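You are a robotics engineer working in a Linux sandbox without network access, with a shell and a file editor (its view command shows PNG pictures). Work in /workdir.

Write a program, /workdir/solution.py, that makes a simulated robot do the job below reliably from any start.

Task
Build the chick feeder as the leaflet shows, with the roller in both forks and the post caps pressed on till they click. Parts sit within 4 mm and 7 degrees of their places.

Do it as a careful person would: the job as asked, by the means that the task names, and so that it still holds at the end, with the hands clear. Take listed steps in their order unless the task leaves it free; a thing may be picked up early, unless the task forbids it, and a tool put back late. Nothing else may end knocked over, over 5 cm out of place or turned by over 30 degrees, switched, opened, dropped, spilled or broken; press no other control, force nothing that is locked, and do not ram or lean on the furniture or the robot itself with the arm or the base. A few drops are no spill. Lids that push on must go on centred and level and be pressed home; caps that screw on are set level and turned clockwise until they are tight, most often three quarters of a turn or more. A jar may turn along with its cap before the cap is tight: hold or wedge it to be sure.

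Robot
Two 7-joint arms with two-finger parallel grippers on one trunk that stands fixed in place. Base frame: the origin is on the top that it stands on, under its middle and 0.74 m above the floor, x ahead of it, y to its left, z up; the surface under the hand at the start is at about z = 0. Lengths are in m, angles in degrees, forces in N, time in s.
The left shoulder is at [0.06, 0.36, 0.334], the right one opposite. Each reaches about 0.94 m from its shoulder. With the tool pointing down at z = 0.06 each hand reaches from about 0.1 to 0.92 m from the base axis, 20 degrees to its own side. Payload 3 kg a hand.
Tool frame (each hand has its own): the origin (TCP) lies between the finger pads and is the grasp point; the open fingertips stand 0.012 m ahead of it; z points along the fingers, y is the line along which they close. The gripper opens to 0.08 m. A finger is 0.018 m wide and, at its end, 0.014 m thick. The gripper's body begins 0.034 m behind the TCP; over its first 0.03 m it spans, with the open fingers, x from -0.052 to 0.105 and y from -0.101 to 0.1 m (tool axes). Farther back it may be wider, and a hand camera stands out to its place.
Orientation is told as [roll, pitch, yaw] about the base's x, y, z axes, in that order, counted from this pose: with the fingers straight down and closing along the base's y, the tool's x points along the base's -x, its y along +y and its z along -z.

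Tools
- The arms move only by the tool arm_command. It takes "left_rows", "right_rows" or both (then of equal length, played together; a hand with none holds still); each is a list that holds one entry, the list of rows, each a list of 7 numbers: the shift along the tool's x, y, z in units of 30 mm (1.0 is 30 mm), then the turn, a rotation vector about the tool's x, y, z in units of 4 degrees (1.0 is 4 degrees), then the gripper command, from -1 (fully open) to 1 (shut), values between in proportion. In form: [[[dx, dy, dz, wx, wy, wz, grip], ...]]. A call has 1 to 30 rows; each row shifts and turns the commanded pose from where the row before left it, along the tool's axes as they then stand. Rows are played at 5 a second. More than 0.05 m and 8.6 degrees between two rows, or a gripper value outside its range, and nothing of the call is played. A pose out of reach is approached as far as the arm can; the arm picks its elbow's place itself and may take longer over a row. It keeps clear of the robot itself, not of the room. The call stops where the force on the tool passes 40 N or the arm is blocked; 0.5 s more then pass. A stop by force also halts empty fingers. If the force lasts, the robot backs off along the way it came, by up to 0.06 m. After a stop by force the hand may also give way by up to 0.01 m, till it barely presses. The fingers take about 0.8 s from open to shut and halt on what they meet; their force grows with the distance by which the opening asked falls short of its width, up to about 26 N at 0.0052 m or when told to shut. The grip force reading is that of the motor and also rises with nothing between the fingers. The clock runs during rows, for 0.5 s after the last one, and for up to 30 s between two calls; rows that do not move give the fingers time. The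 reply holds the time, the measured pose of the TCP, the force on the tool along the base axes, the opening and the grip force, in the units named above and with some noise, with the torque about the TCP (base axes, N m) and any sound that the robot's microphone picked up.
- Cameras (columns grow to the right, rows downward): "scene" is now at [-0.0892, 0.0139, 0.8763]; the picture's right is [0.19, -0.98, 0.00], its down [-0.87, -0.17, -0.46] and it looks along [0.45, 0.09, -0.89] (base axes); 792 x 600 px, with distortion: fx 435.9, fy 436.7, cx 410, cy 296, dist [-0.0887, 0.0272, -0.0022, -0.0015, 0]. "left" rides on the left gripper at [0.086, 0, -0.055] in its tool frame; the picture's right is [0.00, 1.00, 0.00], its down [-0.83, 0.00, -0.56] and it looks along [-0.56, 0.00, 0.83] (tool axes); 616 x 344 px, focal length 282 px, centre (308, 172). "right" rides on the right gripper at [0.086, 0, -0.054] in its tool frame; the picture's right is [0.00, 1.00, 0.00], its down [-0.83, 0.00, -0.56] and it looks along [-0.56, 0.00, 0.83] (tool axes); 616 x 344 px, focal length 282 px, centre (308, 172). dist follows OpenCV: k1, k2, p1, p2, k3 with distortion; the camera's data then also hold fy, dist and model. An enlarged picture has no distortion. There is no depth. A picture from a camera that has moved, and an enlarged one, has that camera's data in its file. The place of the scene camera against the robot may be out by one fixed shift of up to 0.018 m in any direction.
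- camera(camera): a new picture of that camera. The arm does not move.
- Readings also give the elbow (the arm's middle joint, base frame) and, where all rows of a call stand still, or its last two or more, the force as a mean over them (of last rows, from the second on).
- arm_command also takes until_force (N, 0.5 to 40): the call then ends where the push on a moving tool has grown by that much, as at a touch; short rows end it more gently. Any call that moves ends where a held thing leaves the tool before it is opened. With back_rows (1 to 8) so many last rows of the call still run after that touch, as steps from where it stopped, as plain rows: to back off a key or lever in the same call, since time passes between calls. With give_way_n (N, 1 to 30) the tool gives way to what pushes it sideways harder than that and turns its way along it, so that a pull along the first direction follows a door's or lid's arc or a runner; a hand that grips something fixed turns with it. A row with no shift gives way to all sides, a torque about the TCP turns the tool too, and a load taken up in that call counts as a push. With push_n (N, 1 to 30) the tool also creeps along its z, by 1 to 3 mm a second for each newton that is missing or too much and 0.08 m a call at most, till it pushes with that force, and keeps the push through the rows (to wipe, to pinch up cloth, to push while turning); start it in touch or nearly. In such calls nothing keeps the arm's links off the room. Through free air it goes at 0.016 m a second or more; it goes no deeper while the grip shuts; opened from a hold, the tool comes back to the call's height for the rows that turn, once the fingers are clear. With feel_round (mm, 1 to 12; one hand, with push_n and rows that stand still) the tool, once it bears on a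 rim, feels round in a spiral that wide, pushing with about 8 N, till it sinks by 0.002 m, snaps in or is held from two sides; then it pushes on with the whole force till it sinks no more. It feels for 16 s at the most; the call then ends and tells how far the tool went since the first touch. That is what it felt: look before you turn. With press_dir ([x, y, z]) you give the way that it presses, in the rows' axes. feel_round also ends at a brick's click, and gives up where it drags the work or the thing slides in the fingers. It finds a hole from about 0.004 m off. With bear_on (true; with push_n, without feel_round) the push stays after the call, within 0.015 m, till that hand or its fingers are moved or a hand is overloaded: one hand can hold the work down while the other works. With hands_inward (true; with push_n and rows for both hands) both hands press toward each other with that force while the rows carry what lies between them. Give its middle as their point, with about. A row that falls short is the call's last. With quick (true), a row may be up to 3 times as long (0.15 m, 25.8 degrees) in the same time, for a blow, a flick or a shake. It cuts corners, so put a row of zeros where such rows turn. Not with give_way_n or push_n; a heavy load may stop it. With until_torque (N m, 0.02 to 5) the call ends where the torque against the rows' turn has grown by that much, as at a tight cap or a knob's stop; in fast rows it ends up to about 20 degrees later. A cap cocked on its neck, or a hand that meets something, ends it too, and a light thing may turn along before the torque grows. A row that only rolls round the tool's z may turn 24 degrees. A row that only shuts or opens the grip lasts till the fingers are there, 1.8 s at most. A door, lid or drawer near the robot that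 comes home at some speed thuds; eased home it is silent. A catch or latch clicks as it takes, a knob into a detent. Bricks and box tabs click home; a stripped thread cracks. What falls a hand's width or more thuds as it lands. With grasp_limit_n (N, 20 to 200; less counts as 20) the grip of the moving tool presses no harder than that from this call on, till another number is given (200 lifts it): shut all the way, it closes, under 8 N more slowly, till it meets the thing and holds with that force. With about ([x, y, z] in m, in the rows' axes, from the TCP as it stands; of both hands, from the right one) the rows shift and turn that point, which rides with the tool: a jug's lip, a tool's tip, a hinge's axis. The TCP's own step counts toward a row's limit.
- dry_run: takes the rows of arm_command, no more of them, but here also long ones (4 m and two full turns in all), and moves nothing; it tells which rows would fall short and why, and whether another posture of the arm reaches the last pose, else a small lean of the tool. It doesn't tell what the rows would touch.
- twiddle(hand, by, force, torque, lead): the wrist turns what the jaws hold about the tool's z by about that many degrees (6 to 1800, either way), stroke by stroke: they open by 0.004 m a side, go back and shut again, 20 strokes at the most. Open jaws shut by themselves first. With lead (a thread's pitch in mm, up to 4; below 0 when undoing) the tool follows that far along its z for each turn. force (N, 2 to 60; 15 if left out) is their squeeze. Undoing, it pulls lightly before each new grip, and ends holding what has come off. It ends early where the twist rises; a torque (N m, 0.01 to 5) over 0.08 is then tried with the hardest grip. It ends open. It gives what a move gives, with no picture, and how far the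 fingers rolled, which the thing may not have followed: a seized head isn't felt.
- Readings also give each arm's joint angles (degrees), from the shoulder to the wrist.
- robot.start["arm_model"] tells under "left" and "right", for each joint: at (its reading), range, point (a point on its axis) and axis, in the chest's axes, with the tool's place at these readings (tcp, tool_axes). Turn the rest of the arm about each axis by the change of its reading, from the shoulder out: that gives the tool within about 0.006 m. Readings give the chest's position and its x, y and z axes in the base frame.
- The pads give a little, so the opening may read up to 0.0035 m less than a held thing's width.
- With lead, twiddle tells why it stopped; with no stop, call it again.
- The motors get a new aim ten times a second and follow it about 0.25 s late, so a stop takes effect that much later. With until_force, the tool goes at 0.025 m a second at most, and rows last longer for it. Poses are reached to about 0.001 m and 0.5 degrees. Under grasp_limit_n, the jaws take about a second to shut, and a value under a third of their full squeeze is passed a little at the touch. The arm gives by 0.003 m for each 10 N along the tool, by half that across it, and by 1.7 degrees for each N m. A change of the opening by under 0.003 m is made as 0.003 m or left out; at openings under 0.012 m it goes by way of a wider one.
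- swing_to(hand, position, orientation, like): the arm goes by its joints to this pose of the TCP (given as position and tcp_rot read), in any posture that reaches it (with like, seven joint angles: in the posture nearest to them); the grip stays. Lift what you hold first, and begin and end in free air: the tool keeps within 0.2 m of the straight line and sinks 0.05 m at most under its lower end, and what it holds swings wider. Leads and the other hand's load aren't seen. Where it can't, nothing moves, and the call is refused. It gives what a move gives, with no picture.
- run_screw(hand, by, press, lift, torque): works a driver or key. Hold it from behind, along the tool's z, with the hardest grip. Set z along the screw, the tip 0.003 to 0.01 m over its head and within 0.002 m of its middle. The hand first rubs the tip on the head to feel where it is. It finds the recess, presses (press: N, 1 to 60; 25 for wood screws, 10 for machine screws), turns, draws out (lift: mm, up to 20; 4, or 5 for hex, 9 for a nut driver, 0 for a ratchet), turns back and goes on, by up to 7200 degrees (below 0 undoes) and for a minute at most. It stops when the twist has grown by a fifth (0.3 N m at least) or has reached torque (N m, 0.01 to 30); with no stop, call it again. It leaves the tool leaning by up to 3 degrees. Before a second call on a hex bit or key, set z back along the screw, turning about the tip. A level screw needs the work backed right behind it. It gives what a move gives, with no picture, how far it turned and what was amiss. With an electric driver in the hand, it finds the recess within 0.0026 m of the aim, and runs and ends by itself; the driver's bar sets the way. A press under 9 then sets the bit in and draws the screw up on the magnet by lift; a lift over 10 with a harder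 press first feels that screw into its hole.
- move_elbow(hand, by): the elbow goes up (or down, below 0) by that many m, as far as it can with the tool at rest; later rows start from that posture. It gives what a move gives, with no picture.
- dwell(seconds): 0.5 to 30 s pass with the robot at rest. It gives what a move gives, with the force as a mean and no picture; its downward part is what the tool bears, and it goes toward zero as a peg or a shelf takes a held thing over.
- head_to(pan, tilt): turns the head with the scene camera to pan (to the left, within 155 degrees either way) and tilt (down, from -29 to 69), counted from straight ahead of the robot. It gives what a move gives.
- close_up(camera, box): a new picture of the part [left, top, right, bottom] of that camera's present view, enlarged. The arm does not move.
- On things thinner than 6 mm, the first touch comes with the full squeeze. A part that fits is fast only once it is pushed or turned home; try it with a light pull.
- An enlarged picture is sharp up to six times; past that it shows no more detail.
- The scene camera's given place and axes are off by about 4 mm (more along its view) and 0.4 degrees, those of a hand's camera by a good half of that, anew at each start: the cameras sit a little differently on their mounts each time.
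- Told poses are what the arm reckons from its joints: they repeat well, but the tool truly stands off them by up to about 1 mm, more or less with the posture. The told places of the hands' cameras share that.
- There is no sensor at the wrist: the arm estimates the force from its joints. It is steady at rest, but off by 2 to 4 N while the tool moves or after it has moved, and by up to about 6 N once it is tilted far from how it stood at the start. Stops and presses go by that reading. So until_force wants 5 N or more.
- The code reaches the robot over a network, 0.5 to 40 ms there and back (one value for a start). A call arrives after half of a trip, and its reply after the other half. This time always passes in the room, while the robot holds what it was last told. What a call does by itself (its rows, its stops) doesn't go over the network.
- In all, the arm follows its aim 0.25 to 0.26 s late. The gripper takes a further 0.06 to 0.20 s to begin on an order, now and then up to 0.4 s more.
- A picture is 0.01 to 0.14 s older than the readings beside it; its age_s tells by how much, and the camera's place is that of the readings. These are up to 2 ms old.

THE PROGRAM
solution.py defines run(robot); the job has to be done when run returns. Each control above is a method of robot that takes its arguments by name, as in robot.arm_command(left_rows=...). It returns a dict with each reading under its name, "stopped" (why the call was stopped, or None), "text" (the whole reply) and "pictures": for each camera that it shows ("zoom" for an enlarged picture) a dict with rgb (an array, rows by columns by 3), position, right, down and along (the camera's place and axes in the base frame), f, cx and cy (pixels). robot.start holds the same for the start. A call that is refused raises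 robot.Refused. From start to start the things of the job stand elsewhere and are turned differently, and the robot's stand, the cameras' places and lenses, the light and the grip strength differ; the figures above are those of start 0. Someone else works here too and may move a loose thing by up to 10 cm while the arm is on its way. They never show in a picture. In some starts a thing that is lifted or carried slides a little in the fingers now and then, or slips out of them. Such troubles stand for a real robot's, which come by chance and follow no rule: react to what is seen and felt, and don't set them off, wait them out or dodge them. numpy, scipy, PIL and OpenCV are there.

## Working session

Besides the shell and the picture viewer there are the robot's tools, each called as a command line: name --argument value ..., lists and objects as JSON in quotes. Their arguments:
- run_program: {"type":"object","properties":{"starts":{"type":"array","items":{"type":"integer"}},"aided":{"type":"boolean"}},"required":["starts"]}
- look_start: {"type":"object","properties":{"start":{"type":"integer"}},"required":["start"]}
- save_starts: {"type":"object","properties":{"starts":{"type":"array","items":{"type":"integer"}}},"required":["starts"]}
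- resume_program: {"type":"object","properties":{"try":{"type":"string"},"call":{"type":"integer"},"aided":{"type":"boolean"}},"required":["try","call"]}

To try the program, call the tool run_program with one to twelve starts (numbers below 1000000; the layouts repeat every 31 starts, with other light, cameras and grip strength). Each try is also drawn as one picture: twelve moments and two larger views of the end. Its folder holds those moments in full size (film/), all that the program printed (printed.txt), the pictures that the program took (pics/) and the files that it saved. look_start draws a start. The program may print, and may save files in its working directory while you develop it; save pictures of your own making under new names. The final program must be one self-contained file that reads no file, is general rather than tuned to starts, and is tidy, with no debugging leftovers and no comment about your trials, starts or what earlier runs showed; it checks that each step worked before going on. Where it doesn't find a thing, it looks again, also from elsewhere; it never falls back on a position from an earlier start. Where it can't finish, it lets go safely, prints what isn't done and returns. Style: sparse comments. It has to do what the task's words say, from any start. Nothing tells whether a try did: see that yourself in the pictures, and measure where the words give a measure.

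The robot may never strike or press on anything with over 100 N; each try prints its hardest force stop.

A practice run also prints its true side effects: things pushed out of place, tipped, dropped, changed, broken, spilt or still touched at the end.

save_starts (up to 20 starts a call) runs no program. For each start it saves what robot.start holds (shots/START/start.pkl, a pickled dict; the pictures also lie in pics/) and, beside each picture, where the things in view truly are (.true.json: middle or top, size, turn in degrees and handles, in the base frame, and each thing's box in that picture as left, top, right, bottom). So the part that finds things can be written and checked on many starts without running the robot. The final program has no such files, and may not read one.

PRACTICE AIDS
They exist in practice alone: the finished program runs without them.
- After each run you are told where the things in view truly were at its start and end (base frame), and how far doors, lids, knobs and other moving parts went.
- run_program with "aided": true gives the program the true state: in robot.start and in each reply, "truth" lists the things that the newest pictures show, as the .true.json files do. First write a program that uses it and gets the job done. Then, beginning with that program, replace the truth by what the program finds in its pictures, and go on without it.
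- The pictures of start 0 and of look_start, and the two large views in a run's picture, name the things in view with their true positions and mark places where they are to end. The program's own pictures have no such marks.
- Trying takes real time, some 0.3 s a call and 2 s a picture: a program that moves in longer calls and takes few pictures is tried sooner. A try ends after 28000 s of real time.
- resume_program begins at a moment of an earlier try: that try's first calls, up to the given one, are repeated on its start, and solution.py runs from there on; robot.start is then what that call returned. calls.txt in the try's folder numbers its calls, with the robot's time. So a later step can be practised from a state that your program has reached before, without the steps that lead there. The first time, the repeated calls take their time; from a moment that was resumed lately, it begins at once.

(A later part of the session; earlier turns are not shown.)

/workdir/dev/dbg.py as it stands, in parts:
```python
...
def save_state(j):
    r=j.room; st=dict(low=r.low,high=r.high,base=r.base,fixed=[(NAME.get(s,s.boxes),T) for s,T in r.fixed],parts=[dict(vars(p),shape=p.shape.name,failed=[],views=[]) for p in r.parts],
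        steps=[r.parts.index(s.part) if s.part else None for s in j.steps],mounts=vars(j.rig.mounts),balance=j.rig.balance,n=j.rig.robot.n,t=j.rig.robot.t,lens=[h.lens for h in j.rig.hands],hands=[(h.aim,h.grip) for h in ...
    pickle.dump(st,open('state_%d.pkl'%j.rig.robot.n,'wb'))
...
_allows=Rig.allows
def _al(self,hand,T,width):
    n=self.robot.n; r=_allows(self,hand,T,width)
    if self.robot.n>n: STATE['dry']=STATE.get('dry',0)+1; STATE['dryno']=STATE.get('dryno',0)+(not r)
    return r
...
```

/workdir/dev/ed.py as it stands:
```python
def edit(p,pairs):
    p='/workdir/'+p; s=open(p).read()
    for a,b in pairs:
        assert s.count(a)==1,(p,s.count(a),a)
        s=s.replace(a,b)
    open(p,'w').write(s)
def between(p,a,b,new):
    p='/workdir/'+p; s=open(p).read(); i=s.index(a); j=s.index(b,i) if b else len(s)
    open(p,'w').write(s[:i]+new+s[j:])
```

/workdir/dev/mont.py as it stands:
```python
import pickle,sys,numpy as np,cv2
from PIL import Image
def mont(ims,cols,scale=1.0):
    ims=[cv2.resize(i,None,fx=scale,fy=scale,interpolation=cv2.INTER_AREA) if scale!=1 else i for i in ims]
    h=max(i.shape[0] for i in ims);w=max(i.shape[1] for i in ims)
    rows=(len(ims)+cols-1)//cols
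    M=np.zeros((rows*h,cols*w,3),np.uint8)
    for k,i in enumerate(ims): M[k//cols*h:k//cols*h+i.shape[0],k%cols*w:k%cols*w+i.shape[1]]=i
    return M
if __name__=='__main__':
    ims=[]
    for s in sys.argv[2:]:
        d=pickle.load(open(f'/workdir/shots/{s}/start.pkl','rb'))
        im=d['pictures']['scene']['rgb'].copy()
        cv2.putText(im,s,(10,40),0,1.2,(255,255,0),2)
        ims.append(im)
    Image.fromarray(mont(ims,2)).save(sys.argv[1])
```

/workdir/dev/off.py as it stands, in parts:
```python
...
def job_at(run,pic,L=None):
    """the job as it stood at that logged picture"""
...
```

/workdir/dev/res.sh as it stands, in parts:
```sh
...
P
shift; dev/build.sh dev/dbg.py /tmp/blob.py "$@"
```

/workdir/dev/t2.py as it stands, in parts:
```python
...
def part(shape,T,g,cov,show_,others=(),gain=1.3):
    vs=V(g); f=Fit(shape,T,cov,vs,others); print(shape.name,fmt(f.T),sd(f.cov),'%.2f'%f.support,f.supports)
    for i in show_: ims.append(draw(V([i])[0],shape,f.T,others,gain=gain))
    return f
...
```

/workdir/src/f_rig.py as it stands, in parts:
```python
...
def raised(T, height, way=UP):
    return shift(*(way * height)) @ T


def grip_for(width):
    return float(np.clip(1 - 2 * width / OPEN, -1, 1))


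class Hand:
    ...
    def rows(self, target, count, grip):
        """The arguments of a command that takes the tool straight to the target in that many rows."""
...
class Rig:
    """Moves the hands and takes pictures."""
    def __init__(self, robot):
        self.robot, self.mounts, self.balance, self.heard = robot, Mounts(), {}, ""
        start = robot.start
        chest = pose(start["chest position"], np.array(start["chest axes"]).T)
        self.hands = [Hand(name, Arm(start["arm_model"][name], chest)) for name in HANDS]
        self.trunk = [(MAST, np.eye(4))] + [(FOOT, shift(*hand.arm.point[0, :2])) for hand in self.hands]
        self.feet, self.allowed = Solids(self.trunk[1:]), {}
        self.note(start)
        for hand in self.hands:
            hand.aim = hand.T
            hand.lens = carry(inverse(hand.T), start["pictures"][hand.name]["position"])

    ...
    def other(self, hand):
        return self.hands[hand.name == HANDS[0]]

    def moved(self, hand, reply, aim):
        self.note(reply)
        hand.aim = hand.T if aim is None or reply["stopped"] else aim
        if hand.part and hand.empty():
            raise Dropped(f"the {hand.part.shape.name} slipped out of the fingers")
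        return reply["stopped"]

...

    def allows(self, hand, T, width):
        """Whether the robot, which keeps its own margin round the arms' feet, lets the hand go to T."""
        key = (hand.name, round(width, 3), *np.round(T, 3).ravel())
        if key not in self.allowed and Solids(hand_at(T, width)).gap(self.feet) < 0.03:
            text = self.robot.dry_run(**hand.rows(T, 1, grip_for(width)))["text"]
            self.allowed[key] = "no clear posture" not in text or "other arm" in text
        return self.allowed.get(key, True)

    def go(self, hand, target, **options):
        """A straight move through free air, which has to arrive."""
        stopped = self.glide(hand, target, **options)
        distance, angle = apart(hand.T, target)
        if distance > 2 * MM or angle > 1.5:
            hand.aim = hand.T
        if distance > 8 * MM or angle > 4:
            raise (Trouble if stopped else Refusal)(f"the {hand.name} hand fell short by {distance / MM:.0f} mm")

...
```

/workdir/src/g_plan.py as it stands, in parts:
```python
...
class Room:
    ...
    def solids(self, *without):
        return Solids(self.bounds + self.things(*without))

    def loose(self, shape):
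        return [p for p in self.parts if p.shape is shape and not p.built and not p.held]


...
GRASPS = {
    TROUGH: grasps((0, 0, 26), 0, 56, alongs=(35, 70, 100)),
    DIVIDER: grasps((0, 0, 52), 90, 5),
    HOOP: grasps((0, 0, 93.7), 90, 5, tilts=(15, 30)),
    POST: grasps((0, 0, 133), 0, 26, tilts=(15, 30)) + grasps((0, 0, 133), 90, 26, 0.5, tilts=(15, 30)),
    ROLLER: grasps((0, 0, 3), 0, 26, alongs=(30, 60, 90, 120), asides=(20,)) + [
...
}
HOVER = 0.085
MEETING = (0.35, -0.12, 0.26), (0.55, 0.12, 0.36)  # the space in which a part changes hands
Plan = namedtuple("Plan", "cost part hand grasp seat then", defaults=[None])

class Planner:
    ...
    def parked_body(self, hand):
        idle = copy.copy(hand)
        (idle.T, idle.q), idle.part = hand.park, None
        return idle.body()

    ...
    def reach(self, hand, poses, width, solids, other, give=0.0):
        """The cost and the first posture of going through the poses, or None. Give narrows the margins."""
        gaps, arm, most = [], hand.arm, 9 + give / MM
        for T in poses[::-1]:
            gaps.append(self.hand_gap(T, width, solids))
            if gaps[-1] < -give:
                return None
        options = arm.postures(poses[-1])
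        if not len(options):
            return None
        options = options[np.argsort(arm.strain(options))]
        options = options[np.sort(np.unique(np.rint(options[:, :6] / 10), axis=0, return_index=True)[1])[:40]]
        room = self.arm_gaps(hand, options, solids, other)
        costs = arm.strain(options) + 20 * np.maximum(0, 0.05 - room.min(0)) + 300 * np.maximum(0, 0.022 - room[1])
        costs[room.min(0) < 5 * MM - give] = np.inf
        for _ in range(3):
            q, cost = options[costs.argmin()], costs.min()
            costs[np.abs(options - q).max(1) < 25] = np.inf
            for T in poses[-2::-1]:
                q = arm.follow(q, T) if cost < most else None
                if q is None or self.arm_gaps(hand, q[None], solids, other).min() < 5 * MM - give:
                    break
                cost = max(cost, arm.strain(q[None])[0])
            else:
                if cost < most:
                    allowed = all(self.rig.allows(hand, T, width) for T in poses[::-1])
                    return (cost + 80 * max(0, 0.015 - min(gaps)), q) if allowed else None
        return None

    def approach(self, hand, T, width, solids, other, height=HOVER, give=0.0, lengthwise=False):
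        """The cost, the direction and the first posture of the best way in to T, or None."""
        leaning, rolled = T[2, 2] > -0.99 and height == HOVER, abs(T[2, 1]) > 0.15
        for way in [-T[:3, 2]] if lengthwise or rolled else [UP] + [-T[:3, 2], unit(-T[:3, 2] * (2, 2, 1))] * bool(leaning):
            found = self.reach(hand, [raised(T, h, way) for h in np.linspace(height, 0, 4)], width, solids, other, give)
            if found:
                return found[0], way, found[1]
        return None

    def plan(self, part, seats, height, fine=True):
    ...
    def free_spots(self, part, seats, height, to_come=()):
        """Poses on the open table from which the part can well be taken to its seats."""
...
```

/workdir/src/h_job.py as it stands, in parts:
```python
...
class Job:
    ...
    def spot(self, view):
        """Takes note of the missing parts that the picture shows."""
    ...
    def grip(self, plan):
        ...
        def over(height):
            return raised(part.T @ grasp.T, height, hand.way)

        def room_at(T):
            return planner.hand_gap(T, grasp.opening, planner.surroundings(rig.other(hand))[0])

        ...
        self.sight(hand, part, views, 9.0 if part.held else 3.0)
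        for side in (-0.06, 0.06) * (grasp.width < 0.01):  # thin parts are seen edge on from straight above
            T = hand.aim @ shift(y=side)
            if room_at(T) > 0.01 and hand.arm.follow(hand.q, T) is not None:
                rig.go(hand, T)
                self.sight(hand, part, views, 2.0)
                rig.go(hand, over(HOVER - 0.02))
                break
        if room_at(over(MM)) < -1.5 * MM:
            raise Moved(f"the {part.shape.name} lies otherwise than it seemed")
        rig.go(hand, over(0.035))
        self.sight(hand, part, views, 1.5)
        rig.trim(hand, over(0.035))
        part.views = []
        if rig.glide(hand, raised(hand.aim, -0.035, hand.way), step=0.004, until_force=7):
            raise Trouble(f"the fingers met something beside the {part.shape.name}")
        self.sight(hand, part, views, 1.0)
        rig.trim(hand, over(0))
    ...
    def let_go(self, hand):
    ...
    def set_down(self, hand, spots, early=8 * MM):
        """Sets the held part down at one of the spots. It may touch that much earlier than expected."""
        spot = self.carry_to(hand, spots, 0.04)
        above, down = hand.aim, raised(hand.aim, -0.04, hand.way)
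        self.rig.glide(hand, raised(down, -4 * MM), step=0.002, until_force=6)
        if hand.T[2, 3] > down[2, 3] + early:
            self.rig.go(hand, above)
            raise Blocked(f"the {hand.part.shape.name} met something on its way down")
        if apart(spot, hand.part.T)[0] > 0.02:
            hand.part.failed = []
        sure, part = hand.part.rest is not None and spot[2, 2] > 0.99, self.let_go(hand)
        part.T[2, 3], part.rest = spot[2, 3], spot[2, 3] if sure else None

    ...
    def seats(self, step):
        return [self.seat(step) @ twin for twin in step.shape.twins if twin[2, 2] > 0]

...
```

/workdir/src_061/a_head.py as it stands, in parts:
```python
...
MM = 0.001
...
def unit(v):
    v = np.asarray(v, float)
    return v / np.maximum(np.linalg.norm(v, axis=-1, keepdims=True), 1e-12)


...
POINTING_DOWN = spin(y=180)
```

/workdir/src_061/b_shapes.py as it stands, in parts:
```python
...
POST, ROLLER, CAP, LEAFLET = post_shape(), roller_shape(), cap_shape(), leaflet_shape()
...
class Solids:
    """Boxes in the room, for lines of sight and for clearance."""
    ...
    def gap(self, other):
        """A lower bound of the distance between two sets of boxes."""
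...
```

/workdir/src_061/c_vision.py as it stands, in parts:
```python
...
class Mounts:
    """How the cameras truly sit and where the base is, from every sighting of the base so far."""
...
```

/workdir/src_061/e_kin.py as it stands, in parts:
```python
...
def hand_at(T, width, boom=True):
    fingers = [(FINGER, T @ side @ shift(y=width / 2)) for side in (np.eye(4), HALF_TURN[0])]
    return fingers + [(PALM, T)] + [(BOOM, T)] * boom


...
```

```bash
cd /workdir && cut -c1-170 runs/066_start223/log.txt | grep -v "sight" | head -50
```

```text
  relay None cpu 0.0
FETCH cap [167.3 -311.9 0.0][0.0 0.0 -0.9]
  dry runs 136 refused 15
#702 t=0 PICK cap left cost 14.4 tool [12.2 4.4 17.9][0.0 -30.0 -160.0] part [167.3 -311.9 0.0][0.0 0.0 -0.9]
  #708 t=830 arm_c l {} [178.1 -310.3 56.7] F [-0.8, 0.7, -0.5] w 0.0607  ["left hand out of reach, approached as far as the arm can: row 3 (row 3: the arm would meet the
  #710 t=831 arm_c l {} [178.2 -310.1 55.3] F [-0.7, 1.5, -0.1] w 0.0607  ["left hand out of reach, approached as far as the arm can: row 1 (row 1: the arm would meet the
  #711 t=831 arm_c l {} [178.2 -310.2 55.5] F [-0.4, 1.5, -0.1] w 0.0607  ["left hand out of reach, approached as far as the arm can: row 1 (row 1: the arm would meet the
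  #712 t=832 arm_c l {} [178.2 -310.2 55.5] F [-0.3, 1.4, -0.1] w 0.0607  ["left hand out of reach, approached as far as the arm can: row 1 (row 1: the arm would meet the
  #713 t=833 arm_c l {'until_force': 7} [178.2 -310.4 54.0] F [-0.5, 1.4, 0.0] w 0.0607  ["left hand out of reach, approached as far as the arm can: row 2 (row 2: the arm
  #715 t=835 arm_c l {} [177.9 -310.1 33.9] F [1.3, 0.5, 0.1] w 0.0607  ["left hand out of reach, approached as far as the arm can: row 3 (row 3: the arm would meet the r
  !! Refusal the left hand fell short by 57 mm
  #722 REFUSED swing_to {'hand': 'right', 'position': [0.3970411125792668, -0.4128380361789892, 0.3957563020541094], 'orientation': [13.40316711565564, -7.475192399445228
  !! Refusal the right arm cannot swing there: it found no way there; nothing moved
  #723 REFUSED swing_to {'hand': 'right', 'position': [0.43207767033292166, -0.3820866896417049, 0.50185135772866], 'orientation': [7.725699660714948, 1.5036885253080938,
  !! Refusal the right arm cannot swing there: it found no way there; nothing moved
  #724 REFUSED swing_to {'hand': 'right', 'position': [0.44269301137028494, -0.37026470258190547, 0.552269703128128], 'orientation': [3.29938691521495, 2.2096392177935327
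  !! Refusal the right arm cannot swing there: it found no way there; nothing moved
  #725 t=845 arm_c r {} [433.3 -370.9 804.6] F [-1.6, 0.9, 0.5] w 0.0469  ['right hand out of reach, approached as far as the arm can: row 9 (row 9: the arm would meet th
  !! Refusal the right hand fell short by 253 mm
  #726 REFUSED swing_to {'hand': 'right', 'position': [0.39050964706716507, -0.43406092630686777, 0.621960820035826], 'orientation': [7.922076333910629, -9.29305022155117
  !! Refusal the right arm cannot swing there: it found no way there; nothing moved
  #727 REFUSED swing_to {'hand': 'right', 'position': [0.42125494469801783, -0.41156111901194176, 0.7335084787583704], 'orientation': [3.7518364309234755, -4.310081834764
  !! Refusal the right arm cannot swing there: it found no way there; nothing moved
  #728 REFUSED swing_to {'hand': 'right', 'position': [0.43034782928786935, -0.3943806654659582, 0.7739760471419469], 'orientation': [1.173007897754321, -4.79164582554807
  !! Refusal the right arm cannot swing there: it found no way there; nothing moved
  #729 t=847 arm_c r {} [430.1 -394.3 773.4] F [-1.6, 1.3, 0.6] w 0.0469  ['the right upper arm leant on something, up to 15 N']
  #730 REFUSED swing_to {'hand': 'right', 'position': [0.42125494469801783, -0.41156111901194176, 0.7335084787583704], 'orientation': [3.7518364309234755, -4.310081834764
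  !! Refusal the right arm cannot swing there: it found no way there; nothing moved
  #731 t=848 arm_c r {} [420.8 -411.7 732.7] F [-0.8, 0.7, 0.4] w 0.0469  ['the right upper arm leant on something, up to 10 N']
  #732 REFUSED swing_to {'hand': 'right', 'position': [0.39050964706716507, -0.43406092630686777, 0.621960820035826], 'orientation': [7.922076333910629, -9.29305022155117
  !! Refusal the right arm cannot swing there: it found no way there; nothing moved
  #733 REFUSED swing_to {'hand': 'right', 'position': [0.4033032308249079, -0.42524851431534777, 0.6854214141134092], 'orientation': [6.136216419423075, -6.44399277690029
  !! Refusal the right arm cannot swing there: it found no way there; nothing moved
  #735 REFUSED swing_to {'hand': 'right', 'position': [0.39050964706716507, -0.43406092630686777, 0.621960820035826], 'orientation': [7.922076333910629, -9.29305022155117
  !! Refusal the right arm cannot swing there: it found no way there; nothing moved
  #736 REFUSED swing_to {'hand': 'right', 'position': [0.39138677065066885, -0.42837096495011573, 0.6597060942053572], 'orientation': [6.644488832665849, -7.8752858435811
  !! Refusal the right arm cannot swing there: it found no way there; nothing moved
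  #738 REFUSED swing_to {'hand': 'right', 'position': [0.39050964706716507, -0.43406092630686777, 0.621960820035826], 'orientation': [7.922076333910629, -9.29305022155117
  !! Refusal the right arm cannot swing there: it found no way there; nothing moved
  #739 REFUSED swing_to {'hand': 'right', 'position': [0.24021763601876994, -0.46751580324520703, 0.18991562103397674], 'orientation': [-4.76064267659727, -25.79010148399
  !! Refusal the right arm cannot swing there: it found no way there; nothing moved
  #740 REFUSED swing_to {'hand': 'right', 'position': [0.38613481231163643, -0.4176469196707771, 0.4459253849173815], 'orientation': [3.1045176467153217, -19.203575412680
  !! Refusal the right arm cannot swing there: it found no way there; nothing moved
  #741 REFUSED swing_to {'hand': 'right', 'position': [0.395951769506554, -0.4123402113774924, 0.5640328074985979], 'orientation': [5.9759945266573276, -13.48827783785465
  !! Refusal the right arm cannot swing there: it found no way there; nothing moved
  #743 REFUSED swing_to {'hand': 'right', 'position': [0.38613481231163643, -0.4176469196707771, 0.4459253849173815], 'orientation': [3.1045176467153217, -19.203575412680
  !! Refusal the right arm cannot swing there: it found no way there; nothing moved
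  #744 REFUSED swing_to {'hand': 'right', 'position': [0.38880619999540655, -0.40632857534869127, 0.5144525972656459], 'orientation': [4.335838799323113, -15.905324599559
  !! Refusal the right arm cannot swing there: it found no way there; nothing moved
  #746 REFUSED swing_to {'hand': 'right', 'position': [0.38613481231163643, -0.4176469196707771, 0.4459253849173815], 'orientation': [3.1045176467153217, -19.203575412680
```

```bash
cd /workdir && grep -vE "sight|REFUSED|cannot swing" runs/066_start223/log.txt | sed -n 10,80p | cut -c1-150; sed -n 560,570p runs/063_start223/calls.txt | cut -c1-150
```

```text
  #715 t=835 arm_c l {} [177.9 -310.1 33.9] F [1.3, 0.5, 0.1] w 0.0607  ["left hand out of reach, approached as far as the arm can: row 3 (row 3: the 
  !! Refusal the left hand fell short by 57 mm
  #725 t=845 arm_c r {} [433.3 -370.9 804.6] F [-1.6, 0.9, 0.5] w 0.0469  ['right hand out of reach, approached as far as the arm can: row 9 (row 9: t
  !! Refusal the right hand fell short by 253 mm
  #729 t=847 arm_c r {} [430.1 -394.3 773.4] F [-1.6, 1.3, 0.6] w 0.0469  ['the right upper arm leant on something, up to 15 N']
  #731 t=848 arm_c r {} [420.8 -411.7 732.7] F [-0.8, 0.7, 0.4] w 0.0469  ['the right upper arm leant on something, up to 10 N']
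  !! Blocked there is no clear way for the right arm
  watch 1 t=867
  !! Blocked the cap cannot be brought to its place
  #858 t=892 arm_c l {'until_force': 6} [192.3 -186.4 42.9] F [0.0, -1.6, 2.6] w 0.033 stopped in row 10 (left hand): the force on the tool changed by
  let go, spring 0.0
  REVIEWED t=905 pic 13 [('cap', '[190 -200 0]')] missing []
  dry runs 90 refused 15
#888 t=905 PICK cap left cost 0.9 tool [0.0 0.0 15.0][0.0 -0.0 180.0] part [190.0 -199.7 0.0][-0.2 0.1 80.1]
  #896 t=918 arm_c l {'until_force': 7} [189.6 -206.8 15.2] F [0.4, 0.2, 1.8] w 0.0518  
  held [33.3] hold vs nominal [-0.13 0.19 -0.37][-0.71 0.12 -0.39]
  measure pic 16 sup [0.63 0.00] [35 36 63] dhold [-0.09 -5.82 -2.65][4.72 -0.01 -0.03] vs seat [0.04 -4.93 51.05][4.41 -0.03 -0.40] dbase [-0.33 -0.2
  #905 t=929 arm_c l {'until_force': 8} [385.2 -58.7 179.5] F [0.7, 1.0, 1.6] w 0.0333  
  measure pic 18 sup [0.63 0.00] [63 63 63] dhold [0.03 -0.06 0.02][0.04 -0.01 -0.01] vs seat [0.15 0.84 11.91][-0.27 0.04 -0.20] dbase [-0.10 0.00 -0
  #909 t=932 arm_c l {'until_force': 6} [385.2 -59.6 174.7] F [1.5, -0.1, 1.6] w 0.0333 stopped in row 5 (left hand): the force on the tool changed by
  lower ->7.1 (entry 8) True
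  #915 t=937 arm_c l {'until_force': 8} [390.2 -64.7 176.2] F [0.1, -0.7, 0.8] w 0.0333  
  #916 t=938 arm_c l {'until_force': 8} [386.8 -61.2 177.0] F [1.6, -1.0, -0.2] w 0.0333  
  #917 t=940 arm_c l {'until_force': 8} [384.8 -59.6 175.6] F [1.2, -0.5, 2.6] w 0.0333  
  #918 t=942 arm_c l {'until_force': 8} [383.9 -58.2 174.5] F [1.3, -0.3, 8.9] w 0.0333  
  #919 t=942 arm_c l {'until_force': 8} [385.3 -59.7 174.5] F [0.1, 0.8, 9.0] w 0.0333  
  enter 0 False -1.1
  measure pic 20 sup [0.64 0.00] [64 65 64] dhold [-0.01 0.02 0.01][0.19 -0.00 -0.00] vs seat [0.11 -0.92 9.85][0.73 -0.19 -0.07] dbase [-0.12 0.12 0.
  watch 1 t=956
  measure pic 22 sup [0.67 0.00 0.18] [38 39 39 42 42 41 45 34] dhold [0.02 2.58 -0.72][8.42 -0.06 -0.10] vs seat [0.11 2.25 11.36][8.81 -0.22 -0.24] 
  #931 t=960 arm_c l {'until_force': 8} [384.9 -57.7 178.0] F [-0.2, -1.0, 0.9] w 0.0333  
  #934 t=963 arm_c l {'until_force': 6} [385.0 -58.4 175.5] F [0.9, 0.8, 0.5] w 0.0333 stopped in row 6 (left hand): the force on the tool changed by 
  lower ->8.3 (entry 8) True
  #937 t=966 arm_c l {'until_force': 8} [379.5 -63.7 177.7] F [-0.2, -0.6, 0.6] w 0.0333  
  #938 t=967 arm_c l {'until_force': 8} [382.9 -59.1 177.7] F [-1.5, -3.1, -0.9] w 0.0333  
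  #939 t=969 arm_c l {'until_force': 8} [385.8 -57.5 175.9] F [-0.8, -0.2, 1.6] w 0.0333  
  #940 t=970 arm_c l {'until_force': 8} [387.7 -55.7 175.0] F [-0.8, -1.1, 6.8] w 0.0333  
  #941 t=971 arm_c l {'until_force': 8} [385.7 -57.5 175.1] F [2.4, 1.7, 8.0] w 0.0333  
  enter 1 False -0.0
  measure pic 25 sup [0.62 0.00] [57 55 56 55 58 51 62 39] dhold [-0.16 5.60 -6.42][30.02 0.03 -0.42] vs seat [-0.72 7.99 3.54][29.09 0.20 -0.66] dbas
  #945 t=978 arm_c l {'until_force': 8} [384.5 -53.7 182.6] F [0.1, -1.9, -1.2] w 0.0333  
  watch 1 t=991
  measure pic 27 sup [0.65 0.30 0.39] [43 49 49 49 37 29 29 28] dhold [0.21 4.45 -0.01][0.33 0.06 0.18] vs seat [0.40 4.16 11.92][0.33 0.19 0.25] dbas
  #956 t=994 arm_c l {'until_force': 8} [384.6 -58.8 180.8] F [0.3, 0.1, -1.0] w 0.0333  
  #957 t=996 arm_c l {'until_force': 6} [385.3 -58.6 178.2] F [-0.3, -0.5, 1.4] w 0.0333 stopped in row 6 (left hand): the force on the tool changed b
  lower ->8.6 (entry 8) True
  #962 t=1000 arm_c l {'until_force': 8} [389.1 -64.8 180.1] F [0.3, -0.1, 0.8] w 0.0333  
  #963 t=1001 arm_c l {'until_force': 8} [385.9 -61.1 180.5] F [-0.8, -2.1, -0.6] w 0.0333  
  #964 t=1003 arm_c l {'until_force': 8} [384.1 -58.8 179.4] F [1.6, -1.0, 4.8] w 0.0333  
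  #965 t=1004 arm_c l {'until_force': 8} [382.6 -57.5 177.9] F [1.3, -0.5, 9.4] w 0.0333  
  #966 t=1005 arm_c l {'until_force': 8} [383.9 -58.9 178.1] F [-2.1, 1.6, 11.0] w 0.0333  
  enter 2 False 0.5
  measure pic 30 sup [0.56 0.65] [48 51 58 55 51 34 36 38] dhold [-0.06 11.58 0.10][-0.02 0.03 0.06] vs seat [-1.76 11.74 9.39][-0.11 0.05 -0.28] dbas
  #970 t=1008 arm_c l {'until_force': 8} [384.8 -71.0 181.7] F [-1.2, 0.3, -0.5] w 0.0333  
  watch 1 t=1020
  measure pic 32 sup [0.61 0.77 0.43] [48 48 48 48 42 38 58 35] dhold [0.03 6.39 10.33][39.13 0.27 -0.51] vs seat [-0.54 7.09 22.48][38.94 0.00 0.37] 
  #978 t=1028 arm_c l {'until_force': 8} [384.3 -70.4 173.8] F [-1.3, -1.4, -1.4] w 0.0333  
  #980 t=1030 arm_c l {'until_force': 6} [385.6 -70.4 172.5] F [-1.4, -1.2, 0.7] w 0.0333 stopped in row 4 (left hand): the force on the tool changed 
  lower ->9.2 (entry 8) True
  #985 t=1034 arm_c l {'until_force': 8} [380.3 -75.3 173.2] F [0.2, -1.2, 1.3] w 0.0333  
  #986 t=1035 arm_c l {'until_force': 8} [384.1 -71.3 172.8] F [-1.8, -2.4, -0.1] w 0.0333  
  #987 t=1037 arm_c l {'until_force': 8} [385.8 -69.2 170.7] F [-0.6, -1.9, -0.1] w 0.0333  
  #988 t=1039 arm_c l {'until_force': 8} [387.1 -67.9 167.5] F [-0.8, -0.3, 1.0] w 0.0333  
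  #989 t=1039 arm_c l {'until_force': 8} [384.9 -70.4 167.7] F [0.9, 0.0, 0.3] w 0.0333  
  enter 3 True -3.6
  #990 t=1042 arm_c l {'until_force': 10} [385.8 -70.7 165.4] F [-1.0, -1.3, 1.6] w 0.0333 stopped in row 7 (left hand): the force on the tool changed
  lower ->2.1 (entry 8) True
  #991 t=1045 arm_c l {'until_force': 24} [385.4 -72.2 164.9] F [-0.7, -1.5, 3.5] w 0.0333 stopped in row 12 (left hand): the force on the tool change
  measure pic 35 sup [0.56 0.68] [37 48 63] dhold [-0.11 1.92 0.27][9.80 0.03 0.03] vs seat [0.93 -0.73 1.88][9.05 -0.11 -0.30] dbase [0.10 0.25 -0.06
  measure pic 37 sup [0.57 0.79] [68 69 70] dhold [-0.06 0.03 0.10][-0.24 0.19 0.01] vs seat [-0.21 0.61 12.21][10.02 0.41 -0.62] dbase [0.00 0.00 0.0
  #997 t=1049 arm_c l {'until_force': 8} [384.0 -67.1 173.9] F [-1.5, -1.4, -0.4] w 0.0333  
560 788.2 s arm_command
561 789.4 s arm_command
562 790.7 s arm_command
563 790.7 s camera
564 794.0 s swing_to
565 795.0 s arm_command
566 797.1 s swing_to
567 799.0 s swing_to
568 799.9 s swing_to
569 799.9 s camera
570 801.1 s arm_command
```

```bash
cd /workdir && grep -E "sight|measure" runs/066_start223/log.txt | head -9 | cut -c1-220; cd dev && python3 lg.py 066_start223 3o 0.8 1 2 3 13 14 15 16 18 22
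```

```text
  sight pic 1 0.76 0.69 [-2.06 -0.30 -0.61][0.10 -0.05 -9.50] err[-0.8 -0.2 -0.6] tilt 0
  sight pic 2 0.74 0.69 [-0.09 -0.06 -0.02][-0.00 0.06 0.19] err[-0.9 -0.3 -0.6] tilt 0
  sight pic 3 0.75 0.69 [-0.10 -0.03 -0.09][-0.00 0.00 0.14] err[-1.0 -0.3 -0.7] tilt 0
  sight pic 13 0.49 0.53 [-0.37 -7.40 0.27][0.06 0.16 -0.61] err[-0.3 -3.1 -7.7] tilt 90
  sight pic 14 0.19 0.34 [0.26 -0.23 -0.15][-0.02 -0.00 0.00] err[-0.1 -3.3 -7.9] tilt 90
  sight pic 15 0.34 0.32 [0.12 0.12 0.34][-0.09 0.02 0.19] err[0.0 -3.2 -7.5] tilt 90
  measure pic 16 sup [0.63 0.00] [35 36 63] dhold [-0.09 -5.82 -2.65][4.72 -0.01 -0.03] vs seat [0.04 -4.93 51.05][4.41 -0.03 -0.40] dbase [-0.33 -0.28 0.11] err[-0.2 -10.0 -10.4] tilt 90
  measure pic 18 sup [0.63 0.00] [63 63 63] dhold [0.03 -0.06 0.02][0.04 -0.01 -0.01] vs seat [0.15 0.84 11.91][-0.27 0.04 -0.20] dbase [-0.10 0.00 -0.00] err[0.2 -10.1 -9.2] tilt 85
  measure pic 20 sup [0.64 0.00] [64 65 64] dhold [-0.01 0.02 0.01][0.19 -0.00 -0.00] vs seat [0.11 -0.92 9.85][0.73 -0.19 -0.07] dbase [-0.12 0.12 0.02] err[-0.1 -10.7 -9.6] tilt 86
```

View /workdir/dev/m.png

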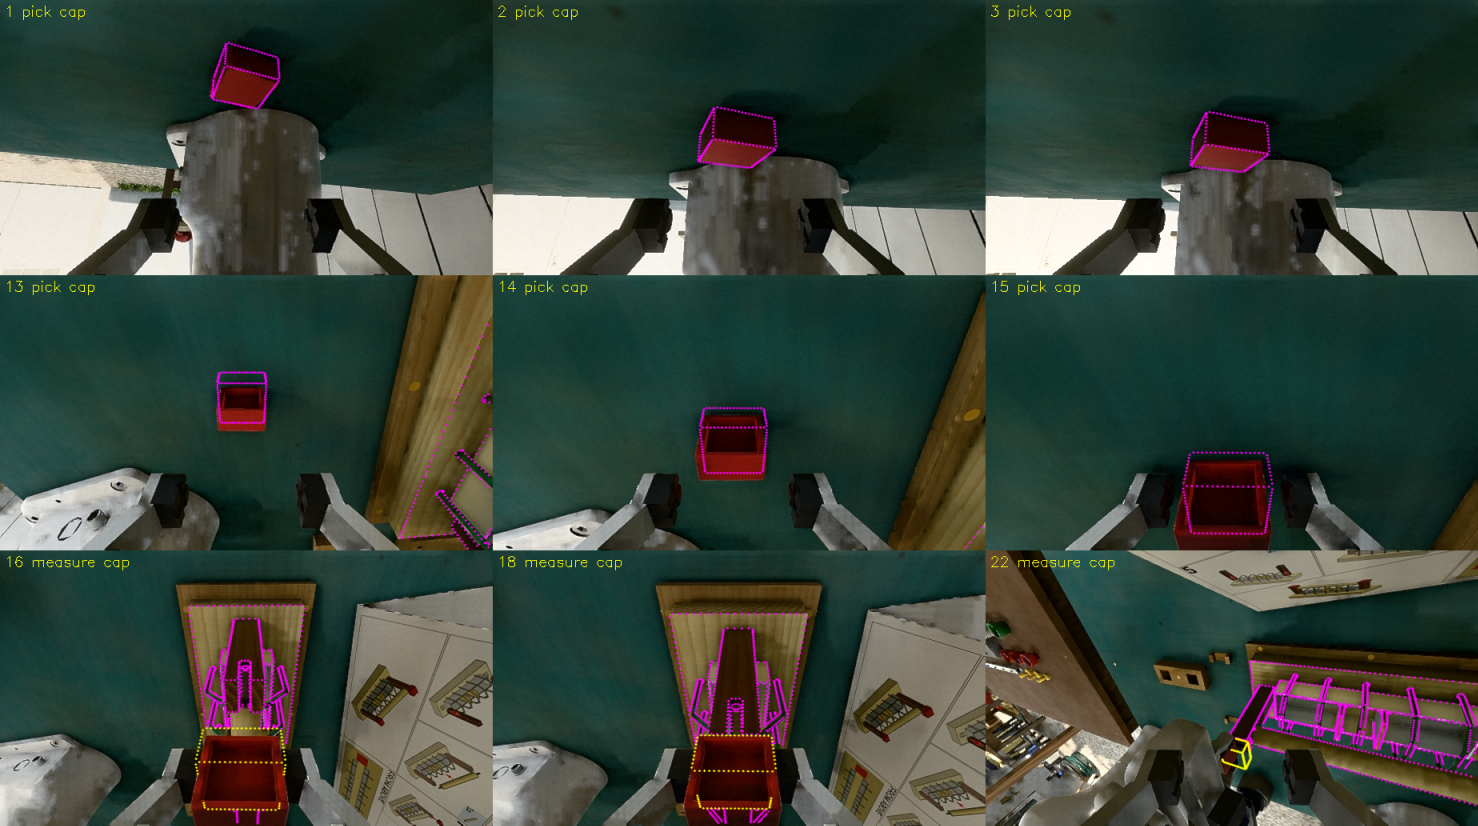

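```bash
cd /workdir/dev && python3 - <<'P'
from ed import edit,between
between('src/f_rig.py','    def allows(self','    def go(self','''    def allows(self, hand, poses, width, margin):
        """Whether the robot, which keeps its own distance from the arms' feet, lets the hand to the poses with that margin."""
        for T in poses:
            foot = min((foot - T)[:3, 3].tolist() for _, foot in self.trunk[1:]) if 0 else None
''')
P
python3 - <<'P'
from ed import edit,between
between('src/f_rig.py','    def allows(self','    def go(self','''    def allows(self, hand, poses, width, margin):
        """Whether the robot, which keeps its own distance from the arms' feet, lets the hand get to all the poses."""
        for T, foot in itertools.product(poses, self.trunk[1:]):
            nearer = raised(T, margin, unit((foot[1] - T)[:3, 3] * (1, 1, 0)))
            key = (hand.name, round(width, 3), *np.round(nearer, 3).ravel())
            if key not in self.allowed and Solids(hand_at(nearer, width)).gap(Solids([foot])) < 0.03:
                text = self.robot.dry_run(**hand.rows(nearer, 1, grip_for(width)))["text"]
                self.allowed[key] = "no clear posture" not in text or "other arm" in text
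            if not self.allowed.get(key, True):
                return False
        return True

''')
edit('src/f_rig.py',[('''        self.feet, self.allowed = Solids(self.trunk[1:]), {}
''',''),
('''self.robot, self.mounts, self.balance, self.heard = robot, Mounts(), {}, ""''','''self.robot, self.mounts, self.balance, self.allowed, self.heard = robot, Mounts(), {}, {}, ""'''),
('''        hand.aim = hand.T if aim is None or reply["stopped"] else aim
''','''        hand.aim = hand.T if aim is None or reply["stopped"] or "out of reach" in reply["text"] else aim
''')])
edit('src/g_plan.py',[('''all(self.rig.allows(hand, T, width) for T in poses[::-1])''','''self.rig.allows(hand, poses[::-1], width, 6 * MM - give)''')])
edit('src/h_job.py',[('''        if room_at(over(MM)) < -1.5 * MM:
''','''        if room_at(over(MM)) < -1.5 * MM or not rig.allows(hand, map(over, (0, 0.03, 0.06)), grasp.opening, 3 * MM):
'''),
('''        if hand.T[2, 3] > down[2, 3] + early:
''','''        height = hand.T[2, 3] - down[2, 3]
        if height > early:
'''),
('''        sure, part = hand.part.rest is not None and spot[2, 2] > 0.99, self.let_go(hand)
''','''        sure, part = hand.part.rest is not None and spot[2, 2] > 0.99 and height < 4 * MM, self.let_go(hand)
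''')])
edit('dev/dbg.py',[('''def _al(self,hand,T,width):
    n=self.robot.n; r=_allows(self,hand,T,width)
    if self.robot.n>n: STATE['dry']=STATE.get('dry',0)+1;''','''def _al(self,*a):
    n=self.robot.n; r=_allows(self,*a)
    if self.robot.n>n: STATE['dry']=STATE.get('dry',0)+self.robot.n-n;''')])
P
cd .. && grep -h "until_force': 6.*stopped" runs/06[13]*/log.txt | head -0; for f in runs/06[1-3]*/log.txt runs/055*/log.txt; do grep -B3 "fetched True" $f | grep -E "until_force': 6" | sed 's/.*{.until_force.: 6} //' | cut -c1-22; done | tr '\n' ' '; sed -i 's/n=j.rig.robot.n,t=/n=j.rig.robot.n,t=/' dev/dbg.py; dev/res.sh "063_start223:564"
```

```text
[551.6 383.1 17.0] F [ [571.5 504.5 17.2] F [ [229.7 160.3 17.2] F [ [230.4 -239.9 17.2] F  [331.3 611.6 17.8] F [ [310.2 -640.2 16.5] F  [590.1 -440.4 14.9] F  [590.3 -600.1 16.5] F  [597.6 535.1 15.5] F [ [230.9 -240.0 16.5] F  [590.0 -600.3 16.4] F  [229.7 159.8 17.7] F [ [230.1 -240.3 16.2] F  [589.9 -599.8 15.8] F  [591.1 -640.8 17.2] F  [229.8 -639.6 16.8] F  [590.4 -440.2 14.5] F  [573.7 598.5 16.9] F [ [590.1 -519.8 21.7] F  [155.6 -148.8 16.8] F  
```

resume_program --try "063_start223" --call 563 --aided true

```text
start 223: the program ran to its end; ended at 1124 s after 695 calls; force stops 0; side effects: none; picture: runs/067_start223/film.png
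truly, at the start (base frame, m): feed trough middle [0.165, -0.14, 0.02], turned -104.0 degrees; wire hoop middle [0.415, -0.449, 0.052], turned -90.0 degrees; wire hoop middle [0.415, -0.493, 0.052], turned -90.0 degrees; wire hoop middle [0.415, -0.537, 0.052], turned -90.0 degrees; wire hoop middle [0.415, -0.581, 0.052], turned -90.0 degrees; wire hoop middle [0.415, -0.625, 0.052], turned -90.0 degrees; trough divider middle [0.28, -0.45, 0.033], turned -90.0 degrees; forked post middle [0.375, 0.18, 0.076], turned -90.0 degrees; trough divider middle [0.28, -0.5, 0.033], turned -90.0 degrees; forked post middle [0.375, 0.105, 0.076], turned -90.0 degrees; guard roller middle [0.34, 0.035, 0.017], turned 0.0 degrees; post cap middle [0.225, -0.343, 0.009], turned -175.0 degrees; leaflet middle [0.638, -0.244, 0.133], turned -82.0 degrees; feeder base middle [0.385, -0.21, 0.019], turned -90.0 degrees
truly, at the end (base frame, m): feed trough middle [0.386, -0.209, 0.051], turned -90.0 degrees; wire hoop middle [0.386, -0.114, 0.064], turned -90.0 degrees; wire hoop middle [0.386, -0.304, 0.064], turned -90.0 degrees; wire hoop middle [0.386, -0.258, 0.064], turned -90.0 degrees; wire hoop middle [0.385, -0.208, 0.064], turned -90.0 degrees; wire hoop middle [0.385, -0.162, 0.064], turned -90.0 degrees; trough divider middle [0.386, -0.185, 0.063], turned -90.0 degrees; forked post middle [0.385, -0.067, 0.087], turned -90.0 degrees; trough divider middle [0.386, -0.233, 0.063], turned -90.0 degrees; forked post middle [0.386, -0.353, 0.087], turned -90.0 degrees; guard roller middle [0.386, -0.21, 0.136], turned -90.0 degrees; post cap middle [0.166, -0.312, 0.009], turned 170.0 degrees; post cap middle [0.386, -0.353, 0.16], turned 180.0 degrees
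Stopped: no cap was found that can be taken.
Not done: cap.
```

```bash
cd /workdir && grep -v "  #.*until_force" runs/067_start223/log.txt | cut -c1-170 | head -40
```

```text
  relay None cpu 0.0
FETCH cap [167.3 -311.9 0.0][0.0 0.0 -0.9]
  dry runs 133 refused 22
#699 t=0 PICK cap left cost 14.4 tool [12.2 4.4 17.9][0.0 -30.0 -160.0] part [167.3 -311.9 0.0][0.0 0.0 -0.9]
  sight pic 1 0.78 0.71 [-1.91 -0.57 -0.55][0.05 -0.02 -9.16] err[-0.7 -0.5 -0.6] tilt 0
  !! Moved the cap lies otherwise than it seemed
  REVIEWED t=834 pic 9 [('cap', '[165 -312 -1]')] missing []
  relay None cpu 0.0
FETCH cap [165.3 -312.5 -0.6][0.1 -0.0 -10.0]
  fetched False [165.3 -312.5 -0.6][0.1 -0.0 -10.0]
  !! Trouble no cap was found that can be taken
  REVIEWED t=834 pic 16 [('cap', '[167 -312 0]')] missing []
  relay None cpu 0.0
FETCH cap [167.0 -311.5 0.0][0.0 0.0 -10.0]
  fetched False [167.0 -311.5 0.0][0.0 0.0 -10.0]
  !! Trouble no cap was found that can be taken
  REVIEWED t=834 pic 23 [('cap', '[167 -312 0]')] missing []
  relay None cpu 0.0
FETCH cap [167.0 -311.6 0.0][0.0 0.0 -10.0]
  fetched False [167.0 -311.6 0.0][0.0 0.0 -10.0]
  !! Trouble no cap was found that can be taken
  REVIEWED t=834 pic 30 [('cap', '[167 -312 0]')] missing []
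  relay None cpu 0.0
FETCH cap [167.0 -311.6 0.0][0.0 0.0 -10.0]
  fetched False [167.0 -311.6 0.0][0.0 0.0 -10.0]
  !! Trouble no cap was found that can be taken
  REVIEWED t=834 pic 37 [('cap', '[167 -312 0]')] missing []
  relay None cpu 0.0
FETCH cap [167.0 -311.6 0.0][0.0 0.0 -10.0]
  fetched False [167.0 -311.6 0.0][0.0 0.0 -10.0]
  !! Trouble no cap was found that can be taken
  REVIEWED t=834 pic 44 [('cap', '[167 -312 0]')] missing []
  relay None cpu 0.0
FETCH cap [167.0 -311.6 0.0][0.0 0.0 -10.1]
  fetched False [167.0 -311.6 0.0][0.0 0.0 -10.1]
  !! Trouble no cap was found that can be taken
  REVIEWED t=834 pic 51 [('cap', '[167 -312 0]')] missing []
  relay None cpu 0.0
FETCH cap [167.0 -311.5 0.0][0.0 0.0 -10.0]
  fetched False [167.0 -311.5 0.0][0.0 0.0 -10.0]
```

```bash
cd /workdir/dev && ls *.py | tr '\n' ' '; cat load.py; grep -l "load_state\|state_" *.py | head; cat st.py 2>/dev/null | head -40
```

```text
dbg.py ed.py exlib.py fall.py lg.py load.py ml.py mont.py mp.py mset.py off.py ov.py plot.py pr.py rect.py solution_054.py t1.py t10.py t11.py t12.py t13.py t14.py t15.py t16.py t17.py t18.py t19.py t2.py t20.py t21.py t22.py t23.py t24.py t25.py t3.py t30.py t31.py t32.py t33.py t34.py t35.py t36.py t4.py t40.py t41.py t42.py t43.py t44.py t5.py t50.py t51.py t52.py t53.py t54.py t55.py t56.py t57.py t58.py t59.py t6.py t60.py t61.py t62.py t63.py t64.py t65.py t66.py t67.py t68.py t69.py t7.py t70.py t71.py t72.py t73.py t74.py t75.py t76.py t77.py t78.py t79.py t8.py t80.py t81.py t82.py t9.py t90.py t91.py t92.py t93.py t94.py t95.py t96.py t97.py top.py truth.py x1.py x2.py x3.py x4.py x5.py x6.py x7.py x8.py x9.py xd.py xd2.py xh.py xprobe.py xprobe2.py xs.py xs2.py z1.py import glob,os,pickle,numpy as np,cv2
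from PIL import Image
_src=sorted(glob.glob('/workdir/src/*.py'))
for _f in _src: exec(compile(open(_f).read(),_f,'exec'),globals())
from mont import mont
np.set_printoptions(precision=3,suppress=True,linewidth=170)
def draw(view,shape,T,others=(),im=None,col=(255,0,255),gain=1.0):
    im=np.clip(view.rgb*float(gain),0,255).astype(np.uint8) if im is None else im
    e=Edges(shape,T,[view],spread(0.1,0.01),others)
    if len(e.points):
        px,_=view.project(e.points)
        for p in px: cv2.circle(im,(int(round(p[0]*16)),int(round(p[1]*16))),12,col,-1,cv2.LINE_AA,4)
    return im
def show(ims,cols=2,sc=1.0,name='/workdir/dev/m.png'):
    M=mont(ims,cols)
    if sc!=1: M=cv2.resize(M,None,fx=sc,fy=sc,interpolation=cv2.INTER_CUBIC if sc>1 else cv2.INTER_AREA)
    Image.fromarray(M).save(name)
def fmt(T):
    return '%s %s'%(np.round(T[:3,3]*1000,2),np.round(Rotation.from_matrix(T[:3,:3]).as_euler('xyz',degrees=True),2))
def sd(C): return np.round(np.sqrt(np.diag(C))/np.r_[[MM]*3,[DEG]*3],2)
dbg.py
off.py
t24.py
t76.py
```

```bash
cd /workdir/dev && cat off.py; cat > t100.py <<'P'
from off import *
P
```

```text
from lg import *
import re
class FakeRobot:
    Refused=Exception
    def __init__(s,st): s.start=st
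ALL={s.name:s for s in (BASE,TROUGH,DIVIDER,HOOP,POST,ROLLER,CAP,LEAFLET,STAND)}; ALL.update({'rack '+k.name:v for k,v in RACKS.items()})
def job_at(run,pic,L=None):
    """the job as it stood at that logged picture"""
    L=L or logof(run); e=L[pic]; d=sorted(glob.glob(f'/workdir/runs/{run}/log.pkl'))[-1][:-7]
    calls=sorted(int(re.findall(r'state_(\d+)',f)[0]) for f in glob.glob(d+'state_*.pkl')); c=max([x for x in calls if x<=e['call']] or calls[:1])
    st=pickle.load(open(d+'state_%d.pkl'%c,'rb'))
    j=Job(FakeRobot(start(0))); rig=j.rig; j.room=r=Room(rig.trunk,st['low'],st['high']); j.planner=Planner(rig,r); r.base=e['base']; r.fixed=[(ALL[n] if isinstance(n,str) else Shape('fixture',n),T) for n,T in st['fixed']]
    for n,T,b,h in e['parts']:
        p=Part(ALL[n],T,None); p.rest=None if b else LOOKS[p.shape].rest[2,3]; p.built,p.held=b,h; r.parts.append(p)
        if b: min((s for s in j.steps if s.shape is p.shape),key=lambda s:apart(r.base@s.place,T)[0]).part=p
    for h in rig.hands:
        h.T,h.width,h.q,n,h.hold=e['hands'][h.name]; h.aim=h.T
        h.part=next((p for p in r.parts if p.held and p.shape.name==n),None)
    vars(rig.mounts).update(st['mounts']); rig.balance=st['balance']
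    return j
```

```bash
cd /workdir/dev && cat > t100.py <<'P'
from off import *
Rig.allows=lambda *a:True
j=job_at('067_start223',16); pl=j.planner; part=j.room.loose(CAP)[0]; print(fmt(part.T))
step=j.steps[-1] if not j.steps[-1].part else j.steps[-2]
spots=pl.free_spots(part,j.seats(step),step.hover); print([np.round(s[:2,3]*1000) for s in spots[::4]])
around=j.room.solids(); there=j.room.solids(part); feet=Solids(j.rig.trunk[1:]); R=[]
for hand in j.rig.hands:
    oth=pl.parked_body(j.rig.other(hand))
    for g in GRASPS[CAP]:
        a=pl.approach(hand,part.T@g.T,g.opening,around,oth)
        if a:
            gap=min(Solids(hand_at(raised(part.T@g.T,h,a[1]),g.opening)).gap(feet) for h in (0,.03,.06,.085))
            ok=gap>0.017 and any(pl.approach(hand,s@g.shut,g.width+.012,there,oth,0.04) for s in spots)
            R.append((gap,hand.name,g.cost,a[0],ok,fmt(part.T@g.T@POINTING_DOWN),np.round(a[1],2)))
for r in sorted(R,key=lambda r:-r[0])[:14]: print('%.0f %s %.1f %.1f'%(r[0]*1000,*r[1:4]),*r[4:])
print(len(R))
P
python3 t100.py
```

```text
Traceback (most recent call last):
  File "/workdir/dev/t100.py", line 3, in <module>
    j=job_at('067_start223',16); pl=j.planner; part=j.room.loose(CAP)[0]; print(fmt(part.T))
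                                                    ~~~~~~~~~~~~~~~~~^^^
IndexError: list index out of range
```

```bash
cd /workdir/dev && sed -i "s/'067_start223',16/'067_start223',1/" t100.py && python3 t100.py
```

```text
[ 167.26 -311.91    0.  ] [ 0.    0.   -0.87]
[array([ 190., -200.]), array([ 150., -120.]), array([150., -40.])]
22 left 17.9 0.4 True [ 184.76 -309.32   17.89] [   0.    -30.   -128.87] [0. 0. 1.]
21 left 17.9 0.9 True [ 184.87 -313.63   17.89] [   0.    -30.   -142.87] [0. 0. 1.]
20 left 12.3 1.6 True [ 179.54 -307.65   17.89] [   0.    -30.   -160.87] [0. 0. 1.]
20 left 14.7 1.3 True [ 175.61 -296.31   17.89] [   0.    -30.   -160.87] [0. 0. 1.]
16 left 15.5 0.8 False [ 177.62 -304.06   17.89] [   0.    -30.   -142.87] [0. 0. 1.]
16 left 17.9 0.8 False [ 170.38 -294.5    17.89] [   0.    -30.   -142.87] [0. 0. 1.]
14 left 20.5 3.8 False [ 183.1  -304.04   17.85] [ 0.   45.   69.13] [0. 0. 1.]
14 right 20.5 2.9 False [ 183.1  -304.04   17.85] [ 0.   45.   69.13] [0.25 0.66 0.71]
13 left 15.5 1.1 False [ 175.42 -301.79   17.89] [   0.    -30.   -128.87] [0. 0. 1.]
12 left 14.5 4.6 False [ 184.76 -309.32   16.92] [   0.    -15.   -128.87] [0.16 0.2  0.97]
12 right 14.5 7.5 False [ 184.76 -309.32   16.92] [   0.    -15.   -128.87] [0.16 0.2  0.97]
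12 left 23.7 5.4 False [ 184.76 -309.32   17.85] [ 0.   45.   51.13] [0.44 0.55 0.71]
12 right 23.7 3.2 False [ 184.76 -309.32   17.85] [ 0.   45.   51.13] [0.44 0.55 0.71]
11 left 17.9 1.3 False [ 166.08 -294.26   17.89] [   0.    -30.   -128.87] [0. 0. 1.]
39
```

```bash
cd /workdir/dev && python3 - <<'P'
from ed import edit,between
edit('src/g_plan.py',[('''                    allowed = self.rig.allows(hand, poses[::-1], width, 6 * MM - give)
                    return (cost + 80 * max(0, 0.015 - min(gaps)), q) if allowed else None
''','''                    tight = not self.rig.allows(hand, poses[::-1], width, 6 * MM)
                    if tight and not self.rig.allows(hand, poses[::-1], width, -give):
                        return None
                    return cost + 80 * max(0, 0.015 - min(gaps)) + TIGHT * tight, q
'''),
('''        leaning, rolled = T[2, 2] > -0.99 and height == HOVER, abs(T[2, 1]) > 0.15
''','''        leaning, rolled, ways = T[2, 2] > -0.99 and height == HOVER, abs(T[2, 1]) > 0.15, []
'''),
('''            if found:
                return found[0], way, found[1]
        return None
''','''            ways += [(found[0], way, found[1])] if found else []
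            if found and found[0] < TIGHT:
                break
        return min(ways, key=lambda option: option[0], default=None)
'''),
('''HOVER = 0.085
''','''HOVER = 0.085
TIGHT = 8  # the cost of a pose that the robot only just allows
''')])
edit('src/h_job.py',[('''grasp.opening, 3 * MM):''','''grasp.opening, -MM):''')])
P
cd .. && dev/res.sh "063_start223:564"
```

```text
(no output)
```

resume_program --try "063_start223" --call 563 --aided true

```text
start 223: the program ran to its end; ended at 2966 s after 1282 calls; force stops 1, the hardest at 40 N; side effects: none; picture: runs/068_start223/film.png
truly, at the start (base frame, m): feed trough middle [0.165, -0.14, 0.02], turned -104.0 degrees; wire hoop middle [0.415, -0.449, 0.052], turned -90.0 degrees; wire hoop middle [0.415, -0.493, 0.052], turned -90.0 degrees; wire hoop middle [0.415, -0.537, 0.052], turned -90.0 degrees; wire hoop middle [0.415, -0.581, 0.052], turned -90.0 degrees; wire hoop middle [0.415, -0.625, 0.052], turned -90.0 degrees; trough divider middle [0.28, -0.45, 0.033], turned -90.0 degrees; forked post middle [0.375, 0.18, 0.076], turned -90.0 degrees; trough divider middle [0.28, -0.5, 0.033], turned -90.0 degrees; forked post middle [0.375, 0.105, 0.076], turned -90.0 degrees; guard roller middle [0.34, 0.035, 0.017], turned 0.0 degrees; post cap middle [0.225, -0.343, 0.009], turned -175.0 degrees; leaflet middle [0.638, -0.244, 0.133], turned -82.0 degrees; feeder base middle [0.385, -0.21, 0.019], turned -90.0 degrees
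truly, at the end (base frame, m): feed trough middle [0.386, -0.209, 0.051], turned -90.0 degrees; wire hoop middle [0.386, -0.114, 0.064], turned -90.0 degrees; wire hoop middle [0.386, -0.304, 0.064], turned -90.0 degrees; wire hoop middle [0.386, -0.258, 0.064], turned -90.0 degrees; wire hoop middle [0.385, -0.208, 0.064], turned -90.0 degrees; wire hoop middle [0.385, -0.162, 0.064], turned -90.0 degrees; trough divider middle [0.386, -0.185, 0.063], turned -90.0 degrees; forked post middle [0.385, -0.067, 0.087], turned -90.0 degrees; trough divider middle [0.386, -0.233, 0.063], turned -90.0 degrees; forked post middle [0.386, -0.352, 0.087], turned -90.0 degrees; guard roller middle [0.386, -0.208, 0.136], turned -90.0 degrees; post cap middle [0.385, -0.067, 0.16], turned 0.0 degrees; post cap middle [0.386, -0.351, 0.16], turned 180.0 degrees
The feeder is built.
```

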